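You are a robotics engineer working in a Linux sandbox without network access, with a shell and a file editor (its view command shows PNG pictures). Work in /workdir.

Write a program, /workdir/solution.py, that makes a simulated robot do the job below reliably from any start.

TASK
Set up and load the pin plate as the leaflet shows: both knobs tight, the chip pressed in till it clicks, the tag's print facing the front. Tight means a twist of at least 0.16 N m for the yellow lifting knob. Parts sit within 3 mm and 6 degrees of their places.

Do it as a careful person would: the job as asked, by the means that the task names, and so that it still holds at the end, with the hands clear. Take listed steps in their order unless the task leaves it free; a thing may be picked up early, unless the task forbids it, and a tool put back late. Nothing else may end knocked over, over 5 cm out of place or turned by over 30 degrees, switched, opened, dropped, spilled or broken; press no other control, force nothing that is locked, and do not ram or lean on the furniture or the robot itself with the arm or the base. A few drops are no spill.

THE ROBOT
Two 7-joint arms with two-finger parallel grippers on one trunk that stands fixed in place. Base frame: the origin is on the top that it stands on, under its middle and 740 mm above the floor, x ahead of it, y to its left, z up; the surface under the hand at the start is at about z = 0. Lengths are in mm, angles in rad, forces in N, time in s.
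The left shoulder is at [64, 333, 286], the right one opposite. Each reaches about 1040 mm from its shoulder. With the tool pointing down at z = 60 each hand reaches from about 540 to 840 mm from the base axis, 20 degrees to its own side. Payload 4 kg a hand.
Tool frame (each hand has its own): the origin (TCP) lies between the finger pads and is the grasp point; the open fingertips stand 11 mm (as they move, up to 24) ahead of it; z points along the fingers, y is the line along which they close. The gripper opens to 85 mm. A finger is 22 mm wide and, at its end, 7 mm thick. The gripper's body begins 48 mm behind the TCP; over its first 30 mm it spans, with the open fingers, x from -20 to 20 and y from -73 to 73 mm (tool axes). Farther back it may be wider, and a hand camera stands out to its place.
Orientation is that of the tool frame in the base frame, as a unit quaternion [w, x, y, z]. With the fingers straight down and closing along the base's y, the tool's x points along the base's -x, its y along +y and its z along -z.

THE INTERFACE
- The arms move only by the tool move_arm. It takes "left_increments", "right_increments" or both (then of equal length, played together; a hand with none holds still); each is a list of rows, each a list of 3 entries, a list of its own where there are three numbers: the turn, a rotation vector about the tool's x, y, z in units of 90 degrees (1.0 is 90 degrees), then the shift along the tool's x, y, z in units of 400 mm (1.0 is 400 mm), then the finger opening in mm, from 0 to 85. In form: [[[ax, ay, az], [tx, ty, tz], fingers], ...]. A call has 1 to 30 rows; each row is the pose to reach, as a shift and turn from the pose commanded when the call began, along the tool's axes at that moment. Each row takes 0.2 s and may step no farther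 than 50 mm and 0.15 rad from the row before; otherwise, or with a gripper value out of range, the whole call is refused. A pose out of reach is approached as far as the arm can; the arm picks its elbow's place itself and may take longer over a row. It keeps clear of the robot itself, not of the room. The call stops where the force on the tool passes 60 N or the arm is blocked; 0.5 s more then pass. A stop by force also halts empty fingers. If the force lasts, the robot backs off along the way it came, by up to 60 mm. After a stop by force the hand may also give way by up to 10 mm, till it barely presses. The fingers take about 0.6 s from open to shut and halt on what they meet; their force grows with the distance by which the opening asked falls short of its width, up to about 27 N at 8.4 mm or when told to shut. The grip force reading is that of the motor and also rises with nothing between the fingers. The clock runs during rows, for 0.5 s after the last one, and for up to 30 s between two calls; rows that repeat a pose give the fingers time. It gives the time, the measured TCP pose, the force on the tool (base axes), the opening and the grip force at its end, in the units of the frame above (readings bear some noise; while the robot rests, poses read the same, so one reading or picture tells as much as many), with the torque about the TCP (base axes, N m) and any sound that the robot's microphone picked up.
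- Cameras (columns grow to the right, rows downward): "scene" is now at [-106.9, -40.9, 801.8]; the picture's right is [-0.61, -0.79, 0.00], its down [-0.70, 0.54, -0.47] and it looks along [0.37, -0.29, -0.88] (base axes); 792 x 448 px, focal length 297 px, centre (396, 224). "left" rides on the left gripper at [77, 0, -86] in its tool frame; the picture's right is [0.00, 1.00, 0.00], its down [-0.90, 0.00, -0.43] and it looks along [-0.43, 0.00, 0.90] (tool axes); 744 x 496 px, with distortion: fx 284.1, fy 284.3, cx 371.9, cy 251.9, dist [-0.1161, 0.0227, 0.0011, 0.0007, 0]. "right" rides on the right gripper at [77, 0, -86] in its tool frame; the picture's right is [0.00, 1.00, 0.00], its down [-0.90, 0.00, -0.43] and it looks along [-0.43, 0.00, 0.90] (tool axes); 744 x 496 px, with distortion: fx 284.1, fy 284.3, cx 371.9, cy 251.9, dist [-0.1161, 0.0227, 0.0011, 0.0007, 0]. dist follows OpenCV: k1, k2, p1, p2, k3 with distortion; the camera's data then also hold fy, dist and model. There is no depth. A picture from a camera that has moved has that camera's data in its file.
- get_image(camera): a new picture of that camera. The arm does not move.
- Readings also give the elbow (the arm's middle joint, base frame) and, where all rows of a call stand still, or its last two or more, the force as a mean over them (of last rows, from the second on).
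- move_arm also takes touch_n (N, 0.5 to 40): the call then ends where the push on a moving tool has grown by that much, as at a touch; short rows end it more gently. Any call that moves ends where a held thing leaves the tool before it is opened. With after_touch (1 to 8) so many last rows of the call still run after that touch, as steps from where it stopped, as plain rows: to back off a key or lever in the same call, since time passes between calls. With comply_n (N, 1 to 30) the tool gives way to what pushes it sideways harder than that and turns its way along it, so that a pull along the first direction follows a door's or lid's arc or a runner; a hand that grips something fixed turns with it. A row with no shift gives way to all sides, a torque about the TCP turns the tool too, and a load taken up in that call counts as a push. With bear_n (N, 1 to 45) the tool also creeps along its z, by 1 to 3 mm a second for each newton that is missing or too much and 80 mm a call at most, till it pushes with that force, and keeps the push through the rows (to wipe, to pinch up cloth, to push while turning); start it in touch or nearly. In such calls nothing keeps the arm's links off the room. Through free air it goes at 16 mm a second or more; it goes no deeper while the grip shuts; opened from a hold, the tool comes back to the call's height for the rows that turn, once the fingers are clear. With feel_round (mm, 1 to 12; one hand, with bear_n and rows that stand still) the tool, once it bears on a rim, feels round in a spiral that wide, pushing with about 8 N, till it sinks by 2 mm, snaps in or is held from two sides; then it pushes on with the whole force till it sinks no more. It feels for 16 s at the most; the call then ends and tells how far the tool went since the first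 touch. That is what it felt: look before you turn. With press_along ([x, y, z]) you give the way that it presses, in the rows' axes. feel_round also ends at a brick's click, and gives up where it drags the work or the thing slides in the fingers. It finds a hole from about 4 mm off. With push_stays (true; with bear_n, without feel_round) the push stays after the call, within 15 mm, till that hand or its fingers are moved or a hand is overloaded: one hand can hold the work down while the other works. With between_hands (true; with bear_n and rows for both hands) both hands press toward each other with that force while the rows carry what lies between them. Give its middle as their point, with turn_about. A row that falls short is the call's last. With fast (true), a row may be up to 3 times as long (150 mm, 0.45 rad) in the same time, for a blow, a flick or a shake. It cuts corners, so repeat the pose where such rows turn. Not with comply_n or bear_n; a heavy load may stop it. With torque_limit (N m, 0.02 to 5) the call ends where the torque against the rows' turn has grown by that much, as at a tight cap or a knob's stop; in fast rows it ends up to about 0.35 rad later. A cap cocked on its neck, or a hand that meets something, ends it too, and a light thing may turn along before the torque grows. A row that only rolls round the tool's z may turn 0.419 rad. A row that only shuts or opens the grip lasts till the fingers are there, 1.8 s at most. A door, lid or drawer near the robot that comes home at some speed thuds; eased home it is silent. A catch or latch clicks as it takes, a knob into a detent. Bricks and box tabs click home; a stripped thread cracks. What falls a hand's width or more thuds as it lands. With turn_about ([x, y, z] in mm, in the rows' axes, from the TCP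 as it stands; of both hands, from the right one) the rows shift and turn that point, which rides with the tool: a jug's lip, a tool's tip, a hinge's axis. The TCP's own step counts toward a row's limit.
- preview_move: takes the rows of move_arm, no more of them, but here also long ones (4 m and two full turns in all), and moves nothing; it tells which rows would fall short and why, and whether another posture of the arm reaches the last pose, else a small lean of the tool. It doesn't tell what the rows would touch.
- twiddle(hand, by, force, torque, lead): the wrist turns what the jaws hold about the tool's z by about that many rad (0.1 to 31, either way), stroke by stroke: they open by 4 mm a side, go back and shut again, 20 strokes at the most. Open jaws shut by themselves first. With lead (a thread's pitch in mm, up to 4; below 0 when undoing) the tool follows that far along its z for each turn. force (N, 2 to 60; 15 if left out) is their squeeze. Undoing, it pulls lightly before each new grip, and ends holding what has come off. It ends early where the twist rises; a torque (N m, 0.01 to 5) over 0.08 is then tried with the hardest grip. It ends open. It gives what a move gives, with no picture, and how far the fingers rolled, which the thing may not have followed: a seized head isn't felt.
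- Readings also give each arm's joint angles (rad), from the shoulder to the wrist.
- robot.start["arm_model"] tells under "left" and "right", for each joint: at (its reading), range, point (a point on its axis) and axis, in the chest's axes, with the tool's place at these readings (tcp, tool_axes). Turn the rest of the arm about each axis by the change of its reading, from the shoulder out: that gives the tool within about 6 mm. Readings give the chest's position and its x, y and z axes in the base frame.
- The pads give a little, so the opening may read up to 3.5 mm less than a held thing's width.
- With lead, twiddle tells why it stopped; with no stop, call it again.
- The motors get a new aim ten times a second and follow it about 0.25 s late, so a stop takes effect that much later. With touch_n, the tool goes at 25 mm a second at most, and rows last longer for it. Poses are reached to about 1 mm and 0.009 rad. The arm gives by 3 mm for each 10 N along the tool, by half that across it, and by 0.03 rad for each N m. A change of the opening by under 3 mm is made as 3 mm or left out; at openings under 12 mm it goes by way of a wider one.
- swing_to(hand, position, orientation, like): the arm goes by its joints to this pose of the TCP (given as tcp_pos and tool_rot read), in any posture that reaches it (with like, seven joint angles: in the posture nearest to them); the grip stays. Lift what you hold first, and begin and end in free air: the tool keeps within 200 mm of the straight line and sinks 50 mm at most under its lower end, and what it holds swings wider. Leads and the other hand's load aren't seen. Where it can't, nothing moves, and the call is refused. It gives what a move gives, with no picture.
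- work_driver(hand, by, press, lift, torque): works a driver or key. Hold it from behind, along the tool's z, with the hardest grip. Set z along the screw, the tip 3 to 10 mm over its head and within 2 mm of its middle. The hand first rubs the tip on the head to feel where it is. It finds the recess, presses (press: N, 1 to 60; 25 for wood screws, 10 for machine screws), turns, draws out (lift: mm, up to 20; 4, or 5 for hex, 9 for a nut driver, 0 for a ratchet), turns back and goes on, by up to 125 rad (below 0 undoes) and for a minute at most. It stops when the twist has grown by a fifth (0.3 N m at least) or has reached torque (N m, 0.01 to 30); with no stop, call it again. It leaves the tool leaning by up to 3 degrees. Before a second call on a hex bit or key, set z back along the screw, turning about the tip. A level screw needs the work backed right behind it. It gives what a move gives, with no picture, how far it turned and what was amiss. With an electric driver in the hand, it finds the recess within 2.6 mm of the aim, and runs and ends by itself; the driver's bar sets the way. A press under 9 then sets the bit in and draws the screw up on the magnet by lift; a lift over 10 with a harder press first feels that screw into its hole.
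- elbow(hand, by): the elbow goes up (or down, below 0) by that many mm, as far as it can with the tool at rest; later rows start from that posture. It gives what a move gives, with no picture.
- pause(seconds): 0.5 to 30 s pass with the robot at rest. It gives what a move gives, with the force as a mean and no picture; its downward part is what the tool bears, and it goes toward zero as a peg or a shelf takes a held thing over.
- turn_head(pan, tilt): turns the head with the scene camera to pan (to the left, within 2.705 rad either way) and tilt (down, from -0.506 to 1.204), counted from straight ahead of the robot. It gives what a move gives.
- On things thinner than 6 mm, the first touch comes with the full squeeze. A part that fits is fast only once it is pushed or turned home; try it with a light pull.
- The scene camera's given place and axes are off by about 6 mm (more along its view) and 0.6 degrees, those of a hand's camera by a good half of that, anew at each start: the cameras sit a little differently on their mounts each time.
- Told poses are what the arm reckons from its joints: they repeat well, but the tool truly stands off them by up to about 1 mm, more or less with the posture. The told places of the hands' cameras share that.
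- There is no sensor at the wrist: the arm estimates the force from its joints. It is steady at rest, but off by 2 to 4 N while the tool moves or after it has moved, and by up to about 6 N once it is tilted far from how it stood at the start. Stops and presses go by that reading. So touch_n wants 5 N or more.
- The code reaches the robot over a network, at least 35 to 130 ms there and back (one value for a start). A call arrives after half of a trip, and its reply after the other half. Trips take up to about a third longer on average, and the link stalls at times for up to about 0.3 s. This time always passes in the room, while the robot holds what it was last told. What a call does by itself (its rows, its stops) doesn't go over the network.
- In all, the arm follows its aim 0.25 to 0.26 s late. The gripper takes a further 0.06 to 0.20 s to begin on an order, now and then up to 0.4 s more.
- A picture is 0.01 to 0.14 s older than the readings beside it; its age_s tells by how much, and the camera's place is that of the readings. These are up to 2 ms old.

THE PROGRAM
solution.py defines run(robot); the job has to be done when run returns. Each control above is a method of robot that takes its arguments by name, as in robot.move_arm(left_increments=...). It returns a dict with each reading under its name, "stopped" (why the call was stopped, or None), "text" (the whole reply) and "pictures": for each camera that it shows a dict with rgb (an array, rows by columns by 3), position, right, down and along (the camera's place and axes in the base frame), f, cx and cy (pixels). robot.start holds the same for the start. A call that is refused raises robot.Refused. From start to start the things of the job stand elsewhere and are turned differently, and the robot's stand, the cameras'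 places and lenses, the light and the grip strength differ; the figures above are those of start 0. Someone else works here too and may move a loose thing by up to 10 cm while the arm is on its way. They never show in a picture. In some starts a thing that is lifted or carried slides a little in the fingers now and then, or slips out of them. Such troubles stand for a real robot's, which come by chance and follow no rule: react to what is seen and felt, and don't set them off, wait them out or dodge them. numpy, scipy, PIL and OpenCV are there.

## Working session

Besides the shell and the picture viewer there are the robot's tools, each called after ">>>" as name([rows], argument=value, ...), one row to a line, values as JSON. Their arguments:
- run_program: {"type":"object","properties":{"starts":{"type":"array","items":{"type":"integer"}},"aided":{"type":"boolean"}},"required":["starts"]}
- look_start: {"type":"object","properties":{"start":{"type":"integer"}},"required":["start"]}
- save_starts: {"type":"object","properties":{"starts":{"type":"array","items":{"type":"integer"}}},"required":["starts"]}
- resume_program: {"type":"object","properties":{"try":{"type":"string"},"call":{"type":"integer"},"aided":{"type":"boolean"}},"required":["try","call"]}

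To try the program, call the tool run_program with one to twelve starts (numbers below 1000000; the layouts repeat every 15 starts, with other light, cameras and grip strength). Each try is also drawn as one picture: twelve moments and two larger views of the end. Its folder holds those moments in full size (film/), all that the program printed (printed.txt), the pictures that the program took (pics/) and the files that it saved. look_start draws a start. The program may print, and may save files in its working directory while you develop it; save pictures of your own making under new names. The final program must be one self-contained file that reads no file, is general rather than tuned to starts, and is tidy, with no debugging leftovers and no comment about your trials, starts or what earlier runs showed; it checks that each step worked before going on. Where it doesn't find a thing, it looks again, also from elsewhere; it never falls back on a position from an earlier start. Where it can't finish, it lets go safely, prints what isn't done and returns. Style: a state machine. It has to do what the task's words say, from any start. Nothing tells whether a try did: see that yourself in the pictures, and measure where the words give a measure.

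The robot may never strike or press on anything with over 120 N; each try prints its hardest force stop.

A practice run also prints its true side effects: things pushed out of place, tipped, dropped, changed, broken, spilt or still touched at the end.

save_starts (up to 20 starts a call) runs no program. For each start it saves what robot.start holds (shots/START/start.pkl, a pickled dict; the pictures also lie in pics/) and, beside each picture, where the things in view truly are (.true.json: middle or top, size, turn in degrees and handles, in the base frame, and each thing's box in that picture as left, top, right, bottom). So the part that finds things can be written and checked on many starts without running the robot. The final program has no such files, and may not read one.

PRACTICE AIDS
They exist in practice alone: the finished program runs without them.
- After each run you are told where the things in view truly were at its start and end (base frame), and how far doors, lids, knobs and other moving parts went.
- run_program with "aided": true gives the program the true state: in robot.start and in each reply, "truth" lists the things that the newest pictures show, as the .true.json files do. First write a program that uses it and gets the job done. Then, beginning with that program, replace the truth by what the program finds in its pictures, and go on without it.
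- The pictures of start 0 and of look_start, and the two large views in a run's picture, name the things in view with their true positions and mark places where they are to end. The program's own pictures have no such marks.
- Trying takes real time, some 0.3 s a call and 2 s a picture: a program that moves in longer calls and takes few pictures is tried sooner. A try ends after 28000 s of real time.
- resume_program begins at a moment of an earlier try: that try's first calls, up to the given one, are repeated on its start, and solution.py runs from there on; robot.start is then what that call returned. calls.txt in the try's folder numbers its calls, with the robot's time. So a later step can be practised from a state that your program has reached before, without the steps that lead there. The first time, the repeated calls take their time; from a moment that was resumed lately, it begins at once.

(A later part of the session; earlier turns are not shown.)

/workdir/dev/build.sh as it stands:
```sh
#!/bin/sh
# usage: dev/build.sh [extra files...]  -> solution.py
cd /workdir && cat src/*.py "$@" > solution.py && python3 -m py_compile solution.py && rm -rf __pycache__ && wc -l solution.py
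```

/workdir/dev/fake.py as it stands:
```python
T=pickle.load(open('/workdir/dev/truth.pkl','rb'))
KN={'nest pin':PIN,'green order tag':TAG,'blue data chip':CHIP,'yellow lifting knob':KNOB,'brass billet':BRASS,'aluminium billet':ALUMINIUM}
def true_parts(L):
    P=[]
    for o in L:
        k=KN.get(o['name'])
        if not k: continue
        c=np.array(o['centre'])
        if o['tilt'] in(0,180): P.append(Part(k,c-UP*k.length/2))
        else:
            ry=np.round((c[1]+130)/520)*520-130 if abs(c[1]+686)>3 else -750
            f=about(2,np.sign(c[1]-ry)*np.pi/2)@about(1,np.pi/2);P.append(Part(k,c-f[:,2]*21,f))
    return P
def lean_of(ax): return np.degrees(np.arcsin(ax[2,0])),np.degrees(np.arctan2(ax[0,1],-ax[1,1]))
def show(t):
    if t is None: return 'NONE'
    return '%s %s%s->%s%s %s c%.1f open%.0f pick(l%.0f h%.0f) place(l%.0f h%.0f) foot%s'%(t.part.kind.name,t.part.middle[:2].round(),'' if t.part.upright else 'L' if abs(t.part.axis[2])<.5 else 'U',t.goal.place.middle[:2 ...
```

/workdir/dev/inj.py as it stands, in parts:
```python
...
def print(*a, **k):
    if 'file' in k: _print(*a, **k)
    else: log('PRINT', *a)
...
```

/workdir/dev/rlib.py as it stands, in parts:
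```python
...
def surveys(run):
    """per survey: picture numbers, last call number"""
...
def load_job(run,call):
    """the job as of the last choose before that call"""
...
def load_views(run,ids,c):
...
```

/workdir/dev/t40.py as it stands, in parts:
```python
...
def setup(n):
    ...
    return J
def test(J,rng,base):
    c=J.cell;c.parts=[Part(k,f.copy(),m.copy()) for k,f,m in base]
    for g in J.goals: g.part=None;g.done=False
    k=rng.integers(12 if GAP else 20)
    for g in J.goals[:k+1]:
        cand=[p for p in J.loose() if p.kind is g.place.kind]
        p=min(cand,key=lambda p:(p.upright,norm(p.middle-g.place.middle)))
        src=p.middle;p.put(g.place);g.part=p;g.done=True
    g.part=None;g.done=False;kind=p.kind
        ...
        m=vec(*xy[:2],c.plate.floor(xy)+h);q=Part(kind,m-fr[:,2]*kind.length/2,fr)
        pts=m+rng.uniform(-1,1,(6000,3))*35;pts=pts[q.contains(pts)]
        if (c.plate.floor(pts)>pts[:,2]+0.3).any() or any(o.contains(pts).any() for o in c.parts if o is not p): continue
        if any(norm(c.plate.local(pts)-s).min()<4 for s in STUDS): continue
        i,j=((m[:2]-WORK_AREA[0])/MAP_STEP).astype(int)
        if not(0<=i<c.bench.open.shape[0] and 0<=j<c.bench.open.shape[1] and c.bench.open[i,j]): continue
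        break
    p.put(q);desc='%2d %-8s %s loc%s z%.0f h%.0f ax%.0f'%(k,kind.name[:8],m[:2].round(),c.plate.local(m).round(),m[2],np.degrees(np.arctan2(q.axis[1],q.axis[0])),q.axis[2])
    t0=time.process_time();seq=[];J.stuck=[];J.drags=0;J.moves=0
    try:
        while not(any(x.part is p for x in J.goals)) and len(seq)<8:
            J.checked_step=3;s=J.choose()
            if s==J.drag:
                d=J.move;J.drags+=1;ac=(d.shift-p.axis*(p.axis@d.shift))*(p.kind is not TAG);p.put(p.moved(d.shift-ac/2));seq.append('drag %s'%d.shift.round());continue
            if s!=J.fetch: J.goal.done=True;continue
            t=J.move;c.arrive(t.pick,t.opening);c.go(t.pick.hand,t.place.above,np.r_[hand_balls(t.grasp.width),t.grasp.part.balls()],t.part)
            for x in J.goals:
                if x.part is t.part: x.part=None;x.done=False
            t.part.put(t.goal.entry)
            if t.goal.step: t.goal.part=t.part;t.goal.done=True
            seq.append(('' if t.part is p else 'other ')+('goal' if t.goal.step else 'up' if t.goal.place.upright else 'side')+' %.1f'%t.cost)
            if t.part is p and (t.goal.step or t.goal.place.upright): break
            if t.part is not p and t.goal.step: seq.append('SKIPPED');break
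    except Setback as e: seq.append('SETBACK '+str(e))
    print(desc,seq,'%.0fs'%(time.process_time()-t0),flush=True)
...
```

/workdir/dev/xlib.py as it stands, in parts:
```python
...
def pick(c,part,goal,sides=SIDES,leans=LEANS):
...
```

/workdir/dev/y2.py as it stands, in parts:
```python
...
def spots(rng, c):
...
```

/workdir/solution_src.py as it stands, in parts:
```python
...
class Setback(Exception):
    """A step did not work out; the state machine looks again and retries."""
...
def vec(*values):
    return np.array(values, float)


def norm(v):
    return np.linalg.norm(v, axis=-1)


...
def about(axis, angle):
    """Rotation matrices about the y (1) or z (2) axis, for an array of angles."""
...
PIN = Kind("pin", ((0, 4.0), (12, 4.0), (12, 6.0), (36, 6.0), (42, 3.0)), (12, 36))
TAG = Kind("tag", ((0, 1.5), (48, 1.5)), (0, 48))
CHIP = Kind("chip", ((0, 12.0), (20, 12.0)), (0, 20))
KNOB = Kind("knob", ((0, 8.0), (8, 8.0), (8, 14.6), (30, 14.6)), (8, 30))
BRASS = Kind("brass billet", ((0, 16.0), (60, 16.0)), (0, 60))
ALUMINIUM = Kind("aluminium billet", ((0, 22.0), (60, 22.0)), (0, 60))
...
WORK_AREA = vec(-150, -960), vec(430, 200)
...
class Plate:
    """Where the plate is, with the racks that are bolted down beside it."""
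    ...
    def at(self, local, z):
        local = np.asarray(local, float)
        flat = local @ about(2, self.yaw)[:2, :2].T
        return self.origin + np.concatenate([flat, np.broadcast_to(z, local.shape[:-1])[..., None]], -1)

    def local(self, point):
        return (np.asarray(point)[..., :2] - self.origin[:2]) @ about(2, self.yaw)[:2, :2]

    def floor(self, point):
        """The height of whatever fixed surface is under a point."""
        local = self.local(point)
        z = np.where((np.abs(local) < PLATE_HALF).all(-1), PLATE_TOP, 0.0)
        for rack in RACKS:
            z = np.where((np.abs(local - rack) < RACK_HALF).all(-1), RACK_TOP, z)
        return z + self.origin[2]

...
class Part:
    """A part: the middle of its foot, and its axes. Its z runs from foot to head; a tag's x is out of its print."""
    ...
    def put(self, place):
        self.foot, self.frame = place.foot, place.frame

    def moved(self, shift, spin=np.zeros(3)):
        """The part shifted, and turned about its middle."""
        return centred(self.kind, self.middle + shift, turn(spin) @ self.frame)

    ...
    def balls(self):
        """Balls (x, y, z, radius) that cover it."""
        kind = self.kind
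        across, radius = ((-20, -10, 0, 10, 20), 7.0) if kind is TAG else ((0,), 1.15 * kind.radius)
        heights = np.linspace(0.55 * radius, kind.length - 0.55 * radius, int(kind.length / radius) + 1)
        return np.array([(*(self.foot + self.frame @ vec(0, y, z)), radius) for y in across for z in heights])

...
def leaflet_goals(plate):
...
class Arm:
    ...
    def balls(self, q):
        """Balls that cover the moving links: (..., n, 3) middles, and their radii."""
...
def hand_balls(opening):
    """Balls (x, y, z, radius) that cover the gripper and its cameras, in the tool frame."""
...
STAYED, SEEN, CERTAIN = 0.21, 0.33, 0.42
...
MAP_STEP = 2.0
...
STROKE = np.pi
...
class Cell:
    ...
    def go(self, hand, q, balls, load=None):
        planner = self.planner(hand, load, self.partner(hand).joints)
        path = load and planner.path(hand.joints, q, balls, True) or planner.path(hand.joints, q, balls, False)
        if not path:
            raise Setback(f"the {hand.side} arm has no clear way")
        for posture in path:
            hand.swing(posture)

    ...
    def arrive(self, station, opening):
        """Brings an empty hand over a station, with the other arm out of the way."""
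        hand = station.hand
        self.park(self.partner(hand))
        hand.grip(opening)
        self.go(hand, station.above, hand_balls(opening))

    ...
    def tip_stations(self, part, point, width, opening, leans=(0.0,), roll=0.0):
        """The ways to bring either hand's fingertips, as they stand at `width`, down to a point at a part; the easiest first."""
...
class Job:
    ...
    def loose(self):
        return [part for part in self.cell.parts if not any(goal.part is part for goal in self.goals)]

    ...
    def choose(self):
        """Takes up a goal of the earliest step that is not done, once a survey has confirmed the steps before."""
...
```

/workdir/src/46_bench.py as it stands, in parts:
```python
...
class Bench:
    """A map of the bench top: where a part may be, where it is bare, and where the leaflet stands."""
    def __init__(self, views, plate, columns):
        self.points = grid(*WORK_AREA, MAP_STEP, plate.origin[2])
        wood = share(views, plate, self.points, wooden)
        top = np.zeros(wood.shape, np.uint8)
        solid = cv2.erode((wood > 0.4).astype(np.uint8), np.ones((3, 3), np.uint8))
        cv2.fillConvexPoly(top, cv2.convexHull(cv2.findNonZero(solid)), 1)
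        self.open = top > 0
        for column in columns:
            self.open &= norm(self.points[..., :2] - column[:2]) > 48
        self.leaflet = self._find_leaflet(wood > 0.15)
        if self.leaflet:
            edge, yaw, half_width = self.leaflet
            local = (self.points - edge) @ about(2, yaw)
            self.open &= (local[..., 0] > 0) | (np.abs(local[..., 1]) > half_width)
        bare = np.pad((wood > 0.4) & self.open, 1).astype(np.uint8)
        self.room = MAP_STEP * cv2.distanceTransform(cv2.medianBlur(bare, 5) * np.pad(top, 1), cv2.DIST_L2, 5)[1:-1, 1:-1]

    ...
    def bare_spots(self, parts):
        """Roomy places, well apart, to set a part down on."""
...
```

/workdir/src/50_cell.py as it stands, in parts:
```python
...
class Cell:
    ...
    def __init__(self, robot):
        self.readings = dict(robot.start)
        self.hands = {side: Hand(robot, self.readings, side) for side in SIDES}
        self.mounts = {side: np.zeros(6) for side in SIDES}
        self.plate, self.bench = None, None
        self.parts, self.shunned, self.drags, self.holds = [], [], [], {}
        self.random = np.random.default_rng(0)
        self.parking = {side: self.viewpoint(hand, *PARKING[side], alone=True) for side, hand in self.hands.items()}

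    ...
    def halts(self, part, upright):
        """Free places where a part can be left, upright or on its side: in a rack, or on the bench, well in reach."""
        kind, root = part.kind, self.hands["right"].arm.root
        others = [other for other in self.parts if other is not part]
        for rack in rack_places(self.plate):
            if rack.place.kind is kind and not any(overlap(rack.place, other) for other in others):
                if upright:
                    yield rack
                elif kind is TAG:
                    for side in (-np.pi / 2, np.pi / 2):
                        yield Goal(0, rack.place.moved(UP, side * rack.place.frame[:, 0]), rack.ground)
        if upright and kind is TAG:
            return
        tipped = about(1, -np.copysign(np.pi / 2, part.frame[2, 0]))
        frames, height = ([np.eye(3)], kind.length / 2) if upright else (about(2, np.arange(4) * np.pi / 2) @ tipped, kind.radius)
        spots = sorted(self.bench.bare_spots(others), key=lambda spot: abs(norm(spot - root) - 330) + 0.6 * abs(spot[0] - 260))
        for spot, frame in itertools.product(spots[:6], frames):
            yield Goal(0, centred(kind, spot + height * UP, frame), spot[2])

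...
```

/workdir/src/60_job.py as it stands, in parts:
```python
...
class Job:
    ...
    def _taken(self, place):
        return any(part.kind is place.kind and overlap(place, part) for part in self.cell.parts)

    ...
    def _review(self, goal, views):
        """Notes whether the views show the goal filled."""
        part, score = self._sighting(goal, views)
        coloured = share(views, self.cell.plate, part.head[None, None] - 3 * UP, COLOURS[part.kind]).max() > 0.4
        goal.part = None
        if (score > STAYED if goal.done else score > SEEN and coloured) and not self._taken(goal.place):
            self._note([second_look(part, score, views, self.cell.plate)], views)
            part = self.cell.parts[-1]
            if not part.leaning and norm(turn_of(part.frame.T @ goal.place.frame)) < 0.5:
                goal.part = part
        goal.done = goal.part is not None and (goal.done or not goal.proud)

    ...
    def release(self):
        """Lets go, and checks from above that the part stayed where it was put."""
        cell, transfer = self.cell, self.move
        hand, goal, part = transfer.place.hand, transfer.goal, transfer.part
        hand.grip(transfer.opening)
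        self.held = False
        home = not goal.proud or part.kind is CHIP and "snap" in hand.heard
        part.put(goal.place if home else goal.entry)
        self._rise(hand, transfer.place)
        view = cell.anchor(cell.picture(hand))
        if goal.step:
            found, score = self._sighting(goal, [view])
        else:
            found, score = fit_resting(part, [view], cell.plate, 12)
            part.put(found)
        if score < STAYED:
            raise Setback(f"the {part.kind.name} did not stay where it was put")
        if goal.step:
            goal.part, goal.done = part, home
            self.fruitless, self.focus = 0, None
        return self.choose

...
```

```bash
cd /workdir; python3 - <<'EOF'
import re
def sub(f,a,b):
    s=open(f).read();assert s.count(a)==1,(f,a,s.count(a));open(f,'w').write(s.replace(a,b))
sub('src/46_bench.py',"bare = np.pad((wood > 0.4) & self.open, 1).astype(np.uint8)","bare = np.pad((wood > 0.4) & self.open & (plate.floor(self.points) == plate.origin[2]), 1).astype(np.uint8)")
sub('src/60_job.py',"""        if (score > STAYED if goal.done else score > SEEN and coloured) and not self._taken(goal.place):
""","""        there = score > (STAYED / 2 if coloured else STAYED) if goal.done else score > SEEN and coloured
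        if there and not self._taken(goal.place):
""")
EOF
cat > dev/t71.py <<'EOF'
exec(open('/workdir/dev/rlib.py').read())
for run in ('034_start51','034_start46','034_start53','033_start82'):
    ids,call=surveys(run)[0]
    J=load_job(run,call);c=J.cell;V,T=load_views(run,ids,c);root=c.hands['right'].arm.root
    b=Bench(V,c.plate,[np.zeros(3),root]);J=load_job(run,call+5);c=J.cell
    print(run,c.plate.origin)
    S=b.bare_spots([p for p in c.parts])
    def room(s): i,j=((s[:2]-WORK_AREA[0])/2).astype(int);return b.room[i,j]
    for key in (lambda spot: abs(norm(spot - root) - 330) + 0.6 * abs(spot[0] - 260), lambda spot: abs(norm(spot - root) - 330) + 0.6 * abs(spot[0] - 260)+2*max(spot[0]-300,0),lambda spot: abs(norm(spot - root) - 330) + 0.6 * abs(spot[0] - 220)):
        print('  ',[(*s[:2].astype(int).tolist(),int(room(s))) for s in sorted(S,key=key)[:9]])
EOF
OPENBLAS_NUM_THREADS=1 python3 dev/t71.py
```

```text
034_start51 [ 199.94 -390.93   -0.17]
   [(358, -374, 60), (212, -26, 49), (356, -444, 62), (360, -172, 56), (88, -44, 50), (90, -612, 64), (146, -2, 98), (248, 36, 111), (180, 60, 142)]
   [(212, -26, 49), (88, -44, 50), (90, -612, 64), (146, -2, 98), (248, 36, 111), (180, 60, 142), (24, -638, 90), (182, -728, 44), (84, 34, 43)]
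   [(212, -26, 49), (88, -44, 50), (90, -612, 64), (146, -2, 98), (358, -374, 60), (356, -444, 62), (248, 36, 111), (360, -172, 56), (180, 60, 142)]
034_start46 [ 200.12 -440.58   -0.35]
   [(276, -98, 45), (228, -46, 78), (354, -344, 60), (356, -414, 62), (150, -42, 107), (356, -486, 62), (264, 18, 147), (362, -170, 56), (194, 16, 145)]
   [(276, -98, 45), (228, -46, 78), (150, -42, 107), (264, 18, 147), (194, 16, 145), (108, -650, 50), (80, -58, 50), (136, -112, 43), (310, -36, 108)]
   [(228, -46, 78), (150, -42, 107), (276, -98, 45), (354, -344, 60), (194, 16, 145), (108, -650, 50), (356, -414, 62), (80, -58, 50), (136, -112, 43)]
034_start53 [ 199.44 -490.54   -0.25]
   [(274, -150, 43), (242, -86, 89), (352, -304, 64), (356, -378, 62), (312, -90, 106), (362, -234, 56), (354, -464, 60), (280, -26, 137), (212, -2, 112)]
   [(274, -150, 43), (242, -86, 89), (280, -26, 137), (212, -2, 112), (312, -90, 106), (142, -4, 96), (94, -58, 62), (260, 50, 65), (178, 60, 57)]
   [(242, -86, 89), (274, -150, 43), (212, -2, 112), (352, -304, 64), (142, -4, 96), (94, -58, 62), (356, -378, 62), (312, -90, 106), (362, -234, 56)]
033_start82 [ 201.2  -389.09   -0.05]
   [(276, -50, 41), (358, -384, 62), (364, -314, 56), (226, 6, 78), (124, -592, 40), (96, -52, 61), (356, -508, 60), (146, -2, 97), (362, -144, 56)]
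   [(276, -50, 41), (226, 6, 78), (124, -592, 40), (96, -52, 61), (146, -2, 97), (62, -626, 86), (272, 62, 140), (180, 60, 140), (180, -736, 53)]
   [(124, -592, 40), (226, 6, 78), (96, -52, 61), (146, -2, 97), (276, -50, 41), (358, -384, 62), (364, -314, 56), (62, -626, 86), (356, -508, 60)]
```

```bash
cd /workdir; python3 - <<'EOF'
def sub(f,a,b):
    s=open(f).read();assert s.count(a)==1,(f,a,s.count(a));open(f,'w').write(s.replace(a,b))
sub('src/50_cell.py','''        """Free places where a part can be left, upright or on its side: in a rack, or on the bench, well in reach."""
''','''        """Free places where a part can be left, upright or on its side: in a rack, or on the bench, well in reach.
        It is not laid down again at any of the `tried` places."""
''')
sub('src/50_cell.py','''        spots = sorted(self.bench.bare_spots(others), key=lambda spot: abs(norm(spot - root) - 330) + 0.6 * abs(spot[0] - 260))
        for spot, frame in itertools.product(spots[:6], frames):
''','''        spots = self.bench.bare_spots(others if upright else others + self.tried)
        spots.sort(key=lambda spot: abs(norm(spot - root) - 330) + 0.6 * abs(spot[0] - 220))
        for spot, frame in itertools.product(spots[:8], frames):
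''')
sub('src/50_cell.py',"self.parts, self.shunned, self.drags, self.holds = [], [], [], {}","self.parts, self.shunned, self.drags, self.tried, self.holds = [], [], [], [], {}")
sub('src/60_job.py',"""            part.put(found)
        if score < STAYED:""","""            part.put(found)
            cell.tried.append(found)
        if score < STAYED:""")
sub('src/60_job.py',"self.fruitless, self.focus = 0, None\n        return self.choose","self.fruitless, self.focus, cell.tried = 0, None, []\n        return self.choose")
sub('dev/t40.py',"J.stuck=[];J.drags=0;","J.stuck=[];c.drags=[];c.tried=[];")
sub('dev/t40.py',"d=J.move;J.drags+=1;","d=J.move;c.drags.append(d);")
sub('dev/t40.py',"            if t.goal.step: t.goal.part","            if not t.goal.step: c.tried.append(t.goal.entry)\n            if t.goal.step: t.goal.part")
EOF
cat dev/slib.py | head -20
(OPENBLAS_NUM_THREADS=1 timeout 550 python3 dev/t40.py 0 100 60 > /tmp/o1 2>&1 &  OPENBLAS_NUM_THREADS=1 timeout 550 python3 dev/t40.py 8 200 60 > /tmp/o2 2>&1; wait); cat /tmp/o1 /tmp/o2 | cut -c1-170
```

```text
exec(open('/workdir/dev/lib.py').read());exec(open('/workdir/dev/fake.py').read())
CAL=pickle.load(open('/workdir/dev/cal.pkl','rb'))
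def survey_views(n):
    o,y,m=CAL[n];pl=Plate(o,y);V=[]
    for c,p,h,t,j in shots(n):
        if h is None: continue
        h.side=c;v=mkview(p,h,c,m[c],{c:j});v.holes=spot_holes(v,pl,PLATE_HOLES,3.);settle(v,pl,m[c]);v.joints=j;V.append(v)
    return pl,V
def true_plate(n): return vec(200,{1:-440,8:-490,9:-490}.get(n,-390),0)
def in_plate(pl,n,p): return pl.at((p-true_plate(n))[:2],p[2])
def crop(v,p,r,size):
    u=v.project(p);d=norm(p-v.origin);s=r*v.focal[0]/d
    M=np.float32([[2*s/size,0,u[0]-s],[0,2*s/size,u[1]-s]])
    return cv2.warpAffine(v.rgb,M,(size,size),flags=cv2.INTER_CUBIC|cv2.WARP_INVERSE_MAP)
Traceback (most recent call last):
  File "/workdir/dev/t40.py", line 56, in <module>
    J=setup(n);base=[(p.kind,p.foot,p.frame) for p in J.cell.parts]
  File "/workdir/dev/t40.py", line 8, in setup
    pl,V=survey_views(n);c.plate=pl;c.bench=Bench(V,pl,[vec(0,0,0),vec(60,-330,0)]);c.look_around=lambda s,f:V
         ~~~~~~~~~~~~^^^
  File "<string>", line 7, in survey_views
  File "<string>", line 20, in mkview
  File "/workdir/solution_src.py", line 362, in balls
    p = self.forward(q)[0]
        ~~~~~~~~~~~~^^^
  File "/workdir/solution_src.py", line 314, in forward
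    angles = np.asarray(q) * self.sign
             ~~~~~~~~~~~~~~^~~~~~~~~~~
TypeError: unsupported operand type(s) for *: 'dict' and 'float'
Traceback (most recent call last):
  File "/workdir/dev/t40.py", line 56, in <module>
    J=setup(n);base=[(p.kind,p.foot,p.frame) for p in J.cell.parts]
  File "/workdir/dev/t40.py", line 8, in setup
    pl,V=survey_views(n);c.plate=pl;c.bench=Bench(V,pl,[vec(0,0,0),vec(60,-330,0)]);c.look_around=lambda s,f:V
         ~~~~~~~~~~~~^^^
  File "<string>", line 7, in survey_views
  File "<string>", line 20, in mkview
  File "/workdir/solution_src.py", line 362, in balls
    p = self.forward(q)[0]
        ~~~~~~~~~~~~^^^
  File "/workdir/solution_src.py", line 314, in forward
    angles = np.asarray(q) * self.sign
             ~~~~~~~~~~~~~~^~~~~~~~~~~
TypeError: unsupported operand type(s) for *: 'dict' and 'float'
```

```bash
cd /workdir; sed -i 's/m\[c\],{c:j})/m[c],j)/' dev/slib.py
(OPENBLAS_NUM_THREADS=1 timeout 550 python3 dev/t40.py 0 100 60 > /tmp/o1 2>&1 &  OPENBLAS_NUM_THREADS=1 timeout 550 python3 dev/t40.py 8 200 60 > /tmp/o2 2>&1; wait); cat /tmp/o1 /tmp/o2 | cut -c1-170 | grep -v -E "\['goal [0-9.]+'\]"; wc -l /tmp/o1 /tmp/o2
```

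```text
104 14 chip     [ 141. -162.] loc[-60. 229.] z10 h166 ax-1 ['side 6.9', 'goal 3.3'] 11s
107  2 pin      [ 291. -301.] loc[91. 89.] z26 h37 ax0 ['side 3.5', 'goal 5.3'] 16s
113  5 pin      [ 208. -598.] loc[   8. -207.] z6 h-112 ax0 ['side 6.3', 'goal 3.9'] 20s
114  3 pin      [ 224. -591.] loc[  23. -201.] z6 h-122 ax0 ['side 7.3', 'goal 5.0'] 30s
115 12 knob     [  43. -143.] loc[-158.  248.] z14 h111 ax0 ['side 2.2', 'up 2.8'] 14s
116  4 pin      [ 192. -636.] loc[  -9. -246.] z22 h-141 ax0 ['side 4.7', 'goal 7.2'] 18s
124 17 aluminiu [  26. -663.] loc[-175. -272.] z22 h91 ax0 ['side 2.1', 'goal 4.3'] 26s
126  6 pin      [296. -82.] loc[ 95. 309.] z6 h17 ax0 ['up 5.2'] 14s
128 14 chip     [ 202. -141.] loc[  1. 249.] z26 h-22 ax-1 ['side 4.4', 'goal 3.3'] 10s
129 11 pin      [ 249. -441.] loc[ 49. -51.] z26 h143 ax0 ['side 7.1', 'goal 5.6'] 24s
130 14 chip     [ 274. -261.] loc[ 73. 130.] z32 h-157 ax0 ['side 1.4', 'goal 3.2'] 10s
132 17 aluminiu [ -42. -664.] loc[-242. -274.] z30 h0 ax1 ['other goal 3.0', 'SKIPPED'] 6s
135  9 pin      [238. -81.] loc[ 37. 310.] z6 h22 ax0 ['up 7.4'] 13s
138 12 knob     [ 127. -286.] loc[-74. 105.] z35 h0 ax1 ['other goal 1.6', 'SKIPPED'] 3s
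142  0 pin      [ 124. -331.] loc[-77.  59.] z26 h35 ax0 ['other goal 2.4', 'SKIPPED'] 60s
145 10 pin      [ 241. -393.] loc[41. -2.] z26 h-147 ax0 ['side 4.3', 'goal 4.3'] 12s
146 17 aluminiu [   2. -569.] loc[-198. -178.] z22 h110 ax0 ['side 4.0', 'goal 4.3'] 24s
149  6 pin      [ 250. -129.] loc[ 49. 262.] z22 h38 ax0 ['side 3.3', 'goal 4.1'] 24s
150 10 pin      [ 307. -697.] loc[ 107. -306.] z6 h-137 ax0 ['up 4.5'] 10s
151 14 chip     [ 311. -321.] loc[110.  70.] z12 h-177 ax0 ['side 3.3', 'goal 3.0'] 9s
153 13 tag      [ 192. -633.] loc[  -8. -242.] z17 h53 ax0 ['up 4.0'] 2s
155  2 pin      [ 170. -295.] loc[-31.  96.] z26 h-13 ax0 ['up 6.3'] 16s
200  0 pin      [ 170. -339.] loc[-31. 151.] z26 h150 ax0 ['side 5.6', 'goal 3.5'] 22s
204 14 tag      [ 185. -727.] loc[ -16. -236.] z17 h-71 ax0 ['up 3.5'] 1s
209 14 tag      [ 128. -616.] loc[ -73. -125.] z21 h-75 ax0 ['side 3.1', 'goal 4.6'] 12s
210  5 pin      [ 285. -394.] loc[84. 96.] z26 h-175 ax0 ['side 3.3', 'goal 2.7'] 18s
214  0 pin      [ 205. -270.] loc[  4. 220.] z6 h8 ax0 ['drag [-24. -14.   0.]', 'side 2.8', 'goal 3.7'] 84s
220 15 knob     [ 175. -569.] loc[-26. -79.] z35 h32 ax-1 ['side 8.3', 'up 3.2'] 16s
224 16 brass bi [  31. -410.] loc[-170.   81.] z16 h-168 ax0 ['side 5.7', 'goal 5.6'] 62s
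225 17 aluminiu [ 130. -733.] loc[ -71. -242.] z22 h80 ax0 ['side 2.9', 'goal 6.3'] 25s
227  8 pin      [ 251. -818.] loc[  50. -327.] z6 h-66 ax0 ['side 1.9', 'goal 7.2'] 9s
228 13 chip     [ 202. -238.] loc[  1. 252.] z26 h26 ax-1 ['side 6.3', 'goal 3.5'] 14s
232 12 knob     [ 152. -386.] loc[-49. 104.] z35 h0 ax1 ['other goal 2.2', 'SKIPPED'] 5s
233  1 pin      [ 281. -288.] loc[ 81. 203.] z6 h-110 ax0 ['side 1.3', 'goal 3.3'] 24s
234  9 pin      [ 290. -680.] loc[  89. -189.] z6 h70 ax0 ['side 2.1', 'goal 2.5'] 6s
237 15 knob     [ 189. -572.] loc[-12. -82.] z34 h95 ax0 ['side 3.2', 'up 2.7'] 11s
238 13 chip     [ 308. -419.] loc[107.  72.] z10 h139 ax-1 ['side 7.5', 'goal 3.2'] 11s
240 17 aluminiu [  96. -695.] loc[-105. -204.] z22 h108 ax0 ['side 1.5', 'goal 6.3'] 33s
241  8 pin      [ 149. -564.] loc[-51. -73.] z26 h154 ax0 ['side 2.8', 'goal 6.9'] 9s
242 14 tag      [ 138. -823.] loc[ -63. -332.] z1 h152 ax0 ['up 3.1'] 1s
246 14 tag      [ 195. -738.] loc[  -6. -248.] z17 h-9 ax0 ['up 3.4'] 1s
247  6 pin      [ 247. -312.] loc[ 46. 179.] z6 h-57 ax0 ['side 3.4', 'goal 2.7'] 20s
249 14 tag      [ 192. -783.] loc[ -10. -293.] z17 h-172 ax0 ['side 5.9', 'goal 4.5'] 5s
250  7 pin      [ 271. -754.] loc[  70. -263.] z22 h-118 ax0 ['side 6.6', 'goal 7.1'] 23s
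  60 /tmp/o1
  51 /tmp/o2
 111 total
```

```bash
cd /workdir; cat > dev/t74.py <<'EOF'
# offline: plans the whole job with the plate moved elsewhere
src=open('/workdir/dev/t40.py').read();exec(src[:src.index('def test')])
n=int(sys.argv[1]);J=setup(n);c=J.cell;base=[(p.kind,p.foot,p.frame) for p in c.parts];pl0=c.plate;room0=c.bench.room.copy()
for spec in sys.argv[2:]:
    x,y,a=map(float,spec.split(','));pl=Plate(vec(x,y,pl0.origin[2]),np.radians(a));c.plate=pl
    rng=np.random.default_rng(0);c.parts=[];R=about(2,pl.yaw-pl0.yaw);loose=[]
    for k,f,m in base:
        if pl0.floor(f)>5: c.parts.append(Part(k,pl.at(pl0.local(f),f[2]),R@m))
        else: loose.append(Part(k,f.copy(),m.copy()))
    free=(pl.floor(c.bench.points)<5)&c.bench.open&((room0>0)|(pl0.floor(c.bench.points)>5))
    c.bench.room=MAP_STEP*cv2.distanceTransform(np.pad(cv2.morphologyEx(free.astype(np.uint8),cv2.MORPH_CLOSE,np.ones((5,5),np.uint8)),1),cv2.DIST_L2,5)[1:-1,1:-1]
    for p in loose:
        def ok(m):
            i,j=((m[:2]-WORK_AREA[0])/2).astype(int)
            return 0<=i<290 and 0<=j<580 and c.bench.room[i,j]>p.kind.radius+22 and all(norm((o.middle-m)[:2])>65 for o in c.parts)
        while not ok(p.middle):
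            q=p.moved(vec(*rng.normal(0,60,2),0))
            if ok(q.middle): p.put(q)
        c.parts.append(p)
    root=c.hands['right'].arm.root
    J.goals=sorted(leaflet_goals(pl),key=lambda goal:(goal.step,norm(goal.place.foot-root)));J.stuck=[];J.moves=0;c.drags=[];c.tried=[]
    seq=[];t0=time.process_time()
    try:
        while not all(g.done for g in J.goals) and len(seq)<40:
            J.checked_step=3;s=J.choose()
            if s==J.drag:
                d=J.move;p=d.part;c.drags.append(d);p.put(p.moved(d.shift));seq.append('drag');continue
            if s==J.tighten:
                g=J.goal;neck=vec(*g.place.foot[:2],g.ground+3);S=c.tip_stations(g.part,neck,2*KNOB.radius,2*KNOB.radius+12,roll=STROKE)
                if not S: raise Setback('no tighten')
                g.done=True;g.part.put(g.place);continue
            t=J.move;c.arrive(t.pick,t.opening);c.go(t.pick.hand,t.place.above,np.r_[hand_balls(t.grasp.width),t.grasp.part.balls()],t.part)
            t.part.put(t.goal.entry)
            if t.goal.step: t.goal.part=t.part;t.goal.done=t.part.kind is not KNOB;c.tried=[]
            else: c.tried.append(t.goal.entry)
            seq.append(t.part.kind.name[0]+('' if t.goal.step else '~')+'%.0f'%t.cost)
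    except Setback as e: seq.append('SETBACK '+str(e)+str([g.place.foot.round() for g in J.goals if not g.done][:2]))
    print(spec,' '.join(seq),'%.0fs'%(time.process_time()-t0),flush=True)
EOF
(OPENBLAS_NUM_THREADS=1 timeout 570 python3 dev/t74.py 0 200,-340,0 200,-290,0 200,-240,0 250,-390,0 > /tmp/o1 2>&1 &  OPENBLAS_NUM_THREADS=1 timeout 570 python3 dev/t74.py 3 200,-540,0 200,-590,0 210,-400,8 210,-400,-8 250,-490,0 > /tmp/o2 2>&1; wait); cat /tmp/o1 /tmp/o2 | cut -c1-250
```

```text
200,-340,0 p3 p2 p2 p3 p2 p2 p3 p2 p2 p2 p2 p2 t2 c2 SETBACK no knob is in sight and in reach[array([ 200., -210.,   20.]), array([ 200., -470.,   20.])] 103s
200,-290,0 p3 p3 p2 p2 p2 p1 p3 p2 p2 p2 p2 p2 t3 k5 c2 SETBACK no knob is in sight and in reach[array([ 200., -420.,   20.]), array([ 154., -342.,   20.])] 90s
200,-240,0 p3 p2 p2 p1 p1 p1 p1 p1 p1 p2 p2 p2 t6 k2 c2 SETBACK no knob is in sight and in reach[array([ 200., -370.,   20.]), array([ 154., -292.,   20.])] 58s
250,-390,0 p2 p1 p2 p1 p2 p2 p1 p1 p2 p1 p1 p1 k4 t1 k3 c3 b1 a3 a3 b2 75s
200,-540,0 p3 p2 p2 p2 p2 p1 p1 p1 p2 p2 p3 p3 c2 t1 k~2 k2 SETBACK no knob is in sight and in reach[array([ 200., -410.,   20.]), array([ 154., -488.,   20.])] 100s
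200,-590,0 p2 p2 p2 p2 p1 p1 p2 p1 p2 p2 p3 p3 c2 t1 k~2 k2 SETBACK no knob is in sight and in reach[array([ 200., -460.,   20.]), array([ 154., -538.,   20.])] 96s
210,-400,8 p3 p2 p2 p2 p2 p2 p2 p2 p2 p2 p2 p1 k3 c1 t1 k1 b3 a2 a3 b2 91s
210,-400,-8 p3 p1 p2 p2 p3 p2 p2 p2 p2 p2 p2 p2 k2 t2 c2 k~3 k3 b3 a2 a3 b3 107s
250,-490,0 p3 p1 p2 p2 p2 p2 p1 p1 p2 p1 p2 p2 k3 c1 t1 k~2 k2 b3 a2 a3 b3 107s
```

```bash
cd /workdir; cat > /tmp/a.py <<'EOF'
RATES = {PIN: 0.15, TAG: 0.4, CHIP: 0.4, KNOB: 0.35, BRASS: 0.4, ALUMINIUM: 0.4}
EOF
dev/build.sh dev/trace.py dev/inj.py /tmp/a.py
```

```text
2253 solution.py
```

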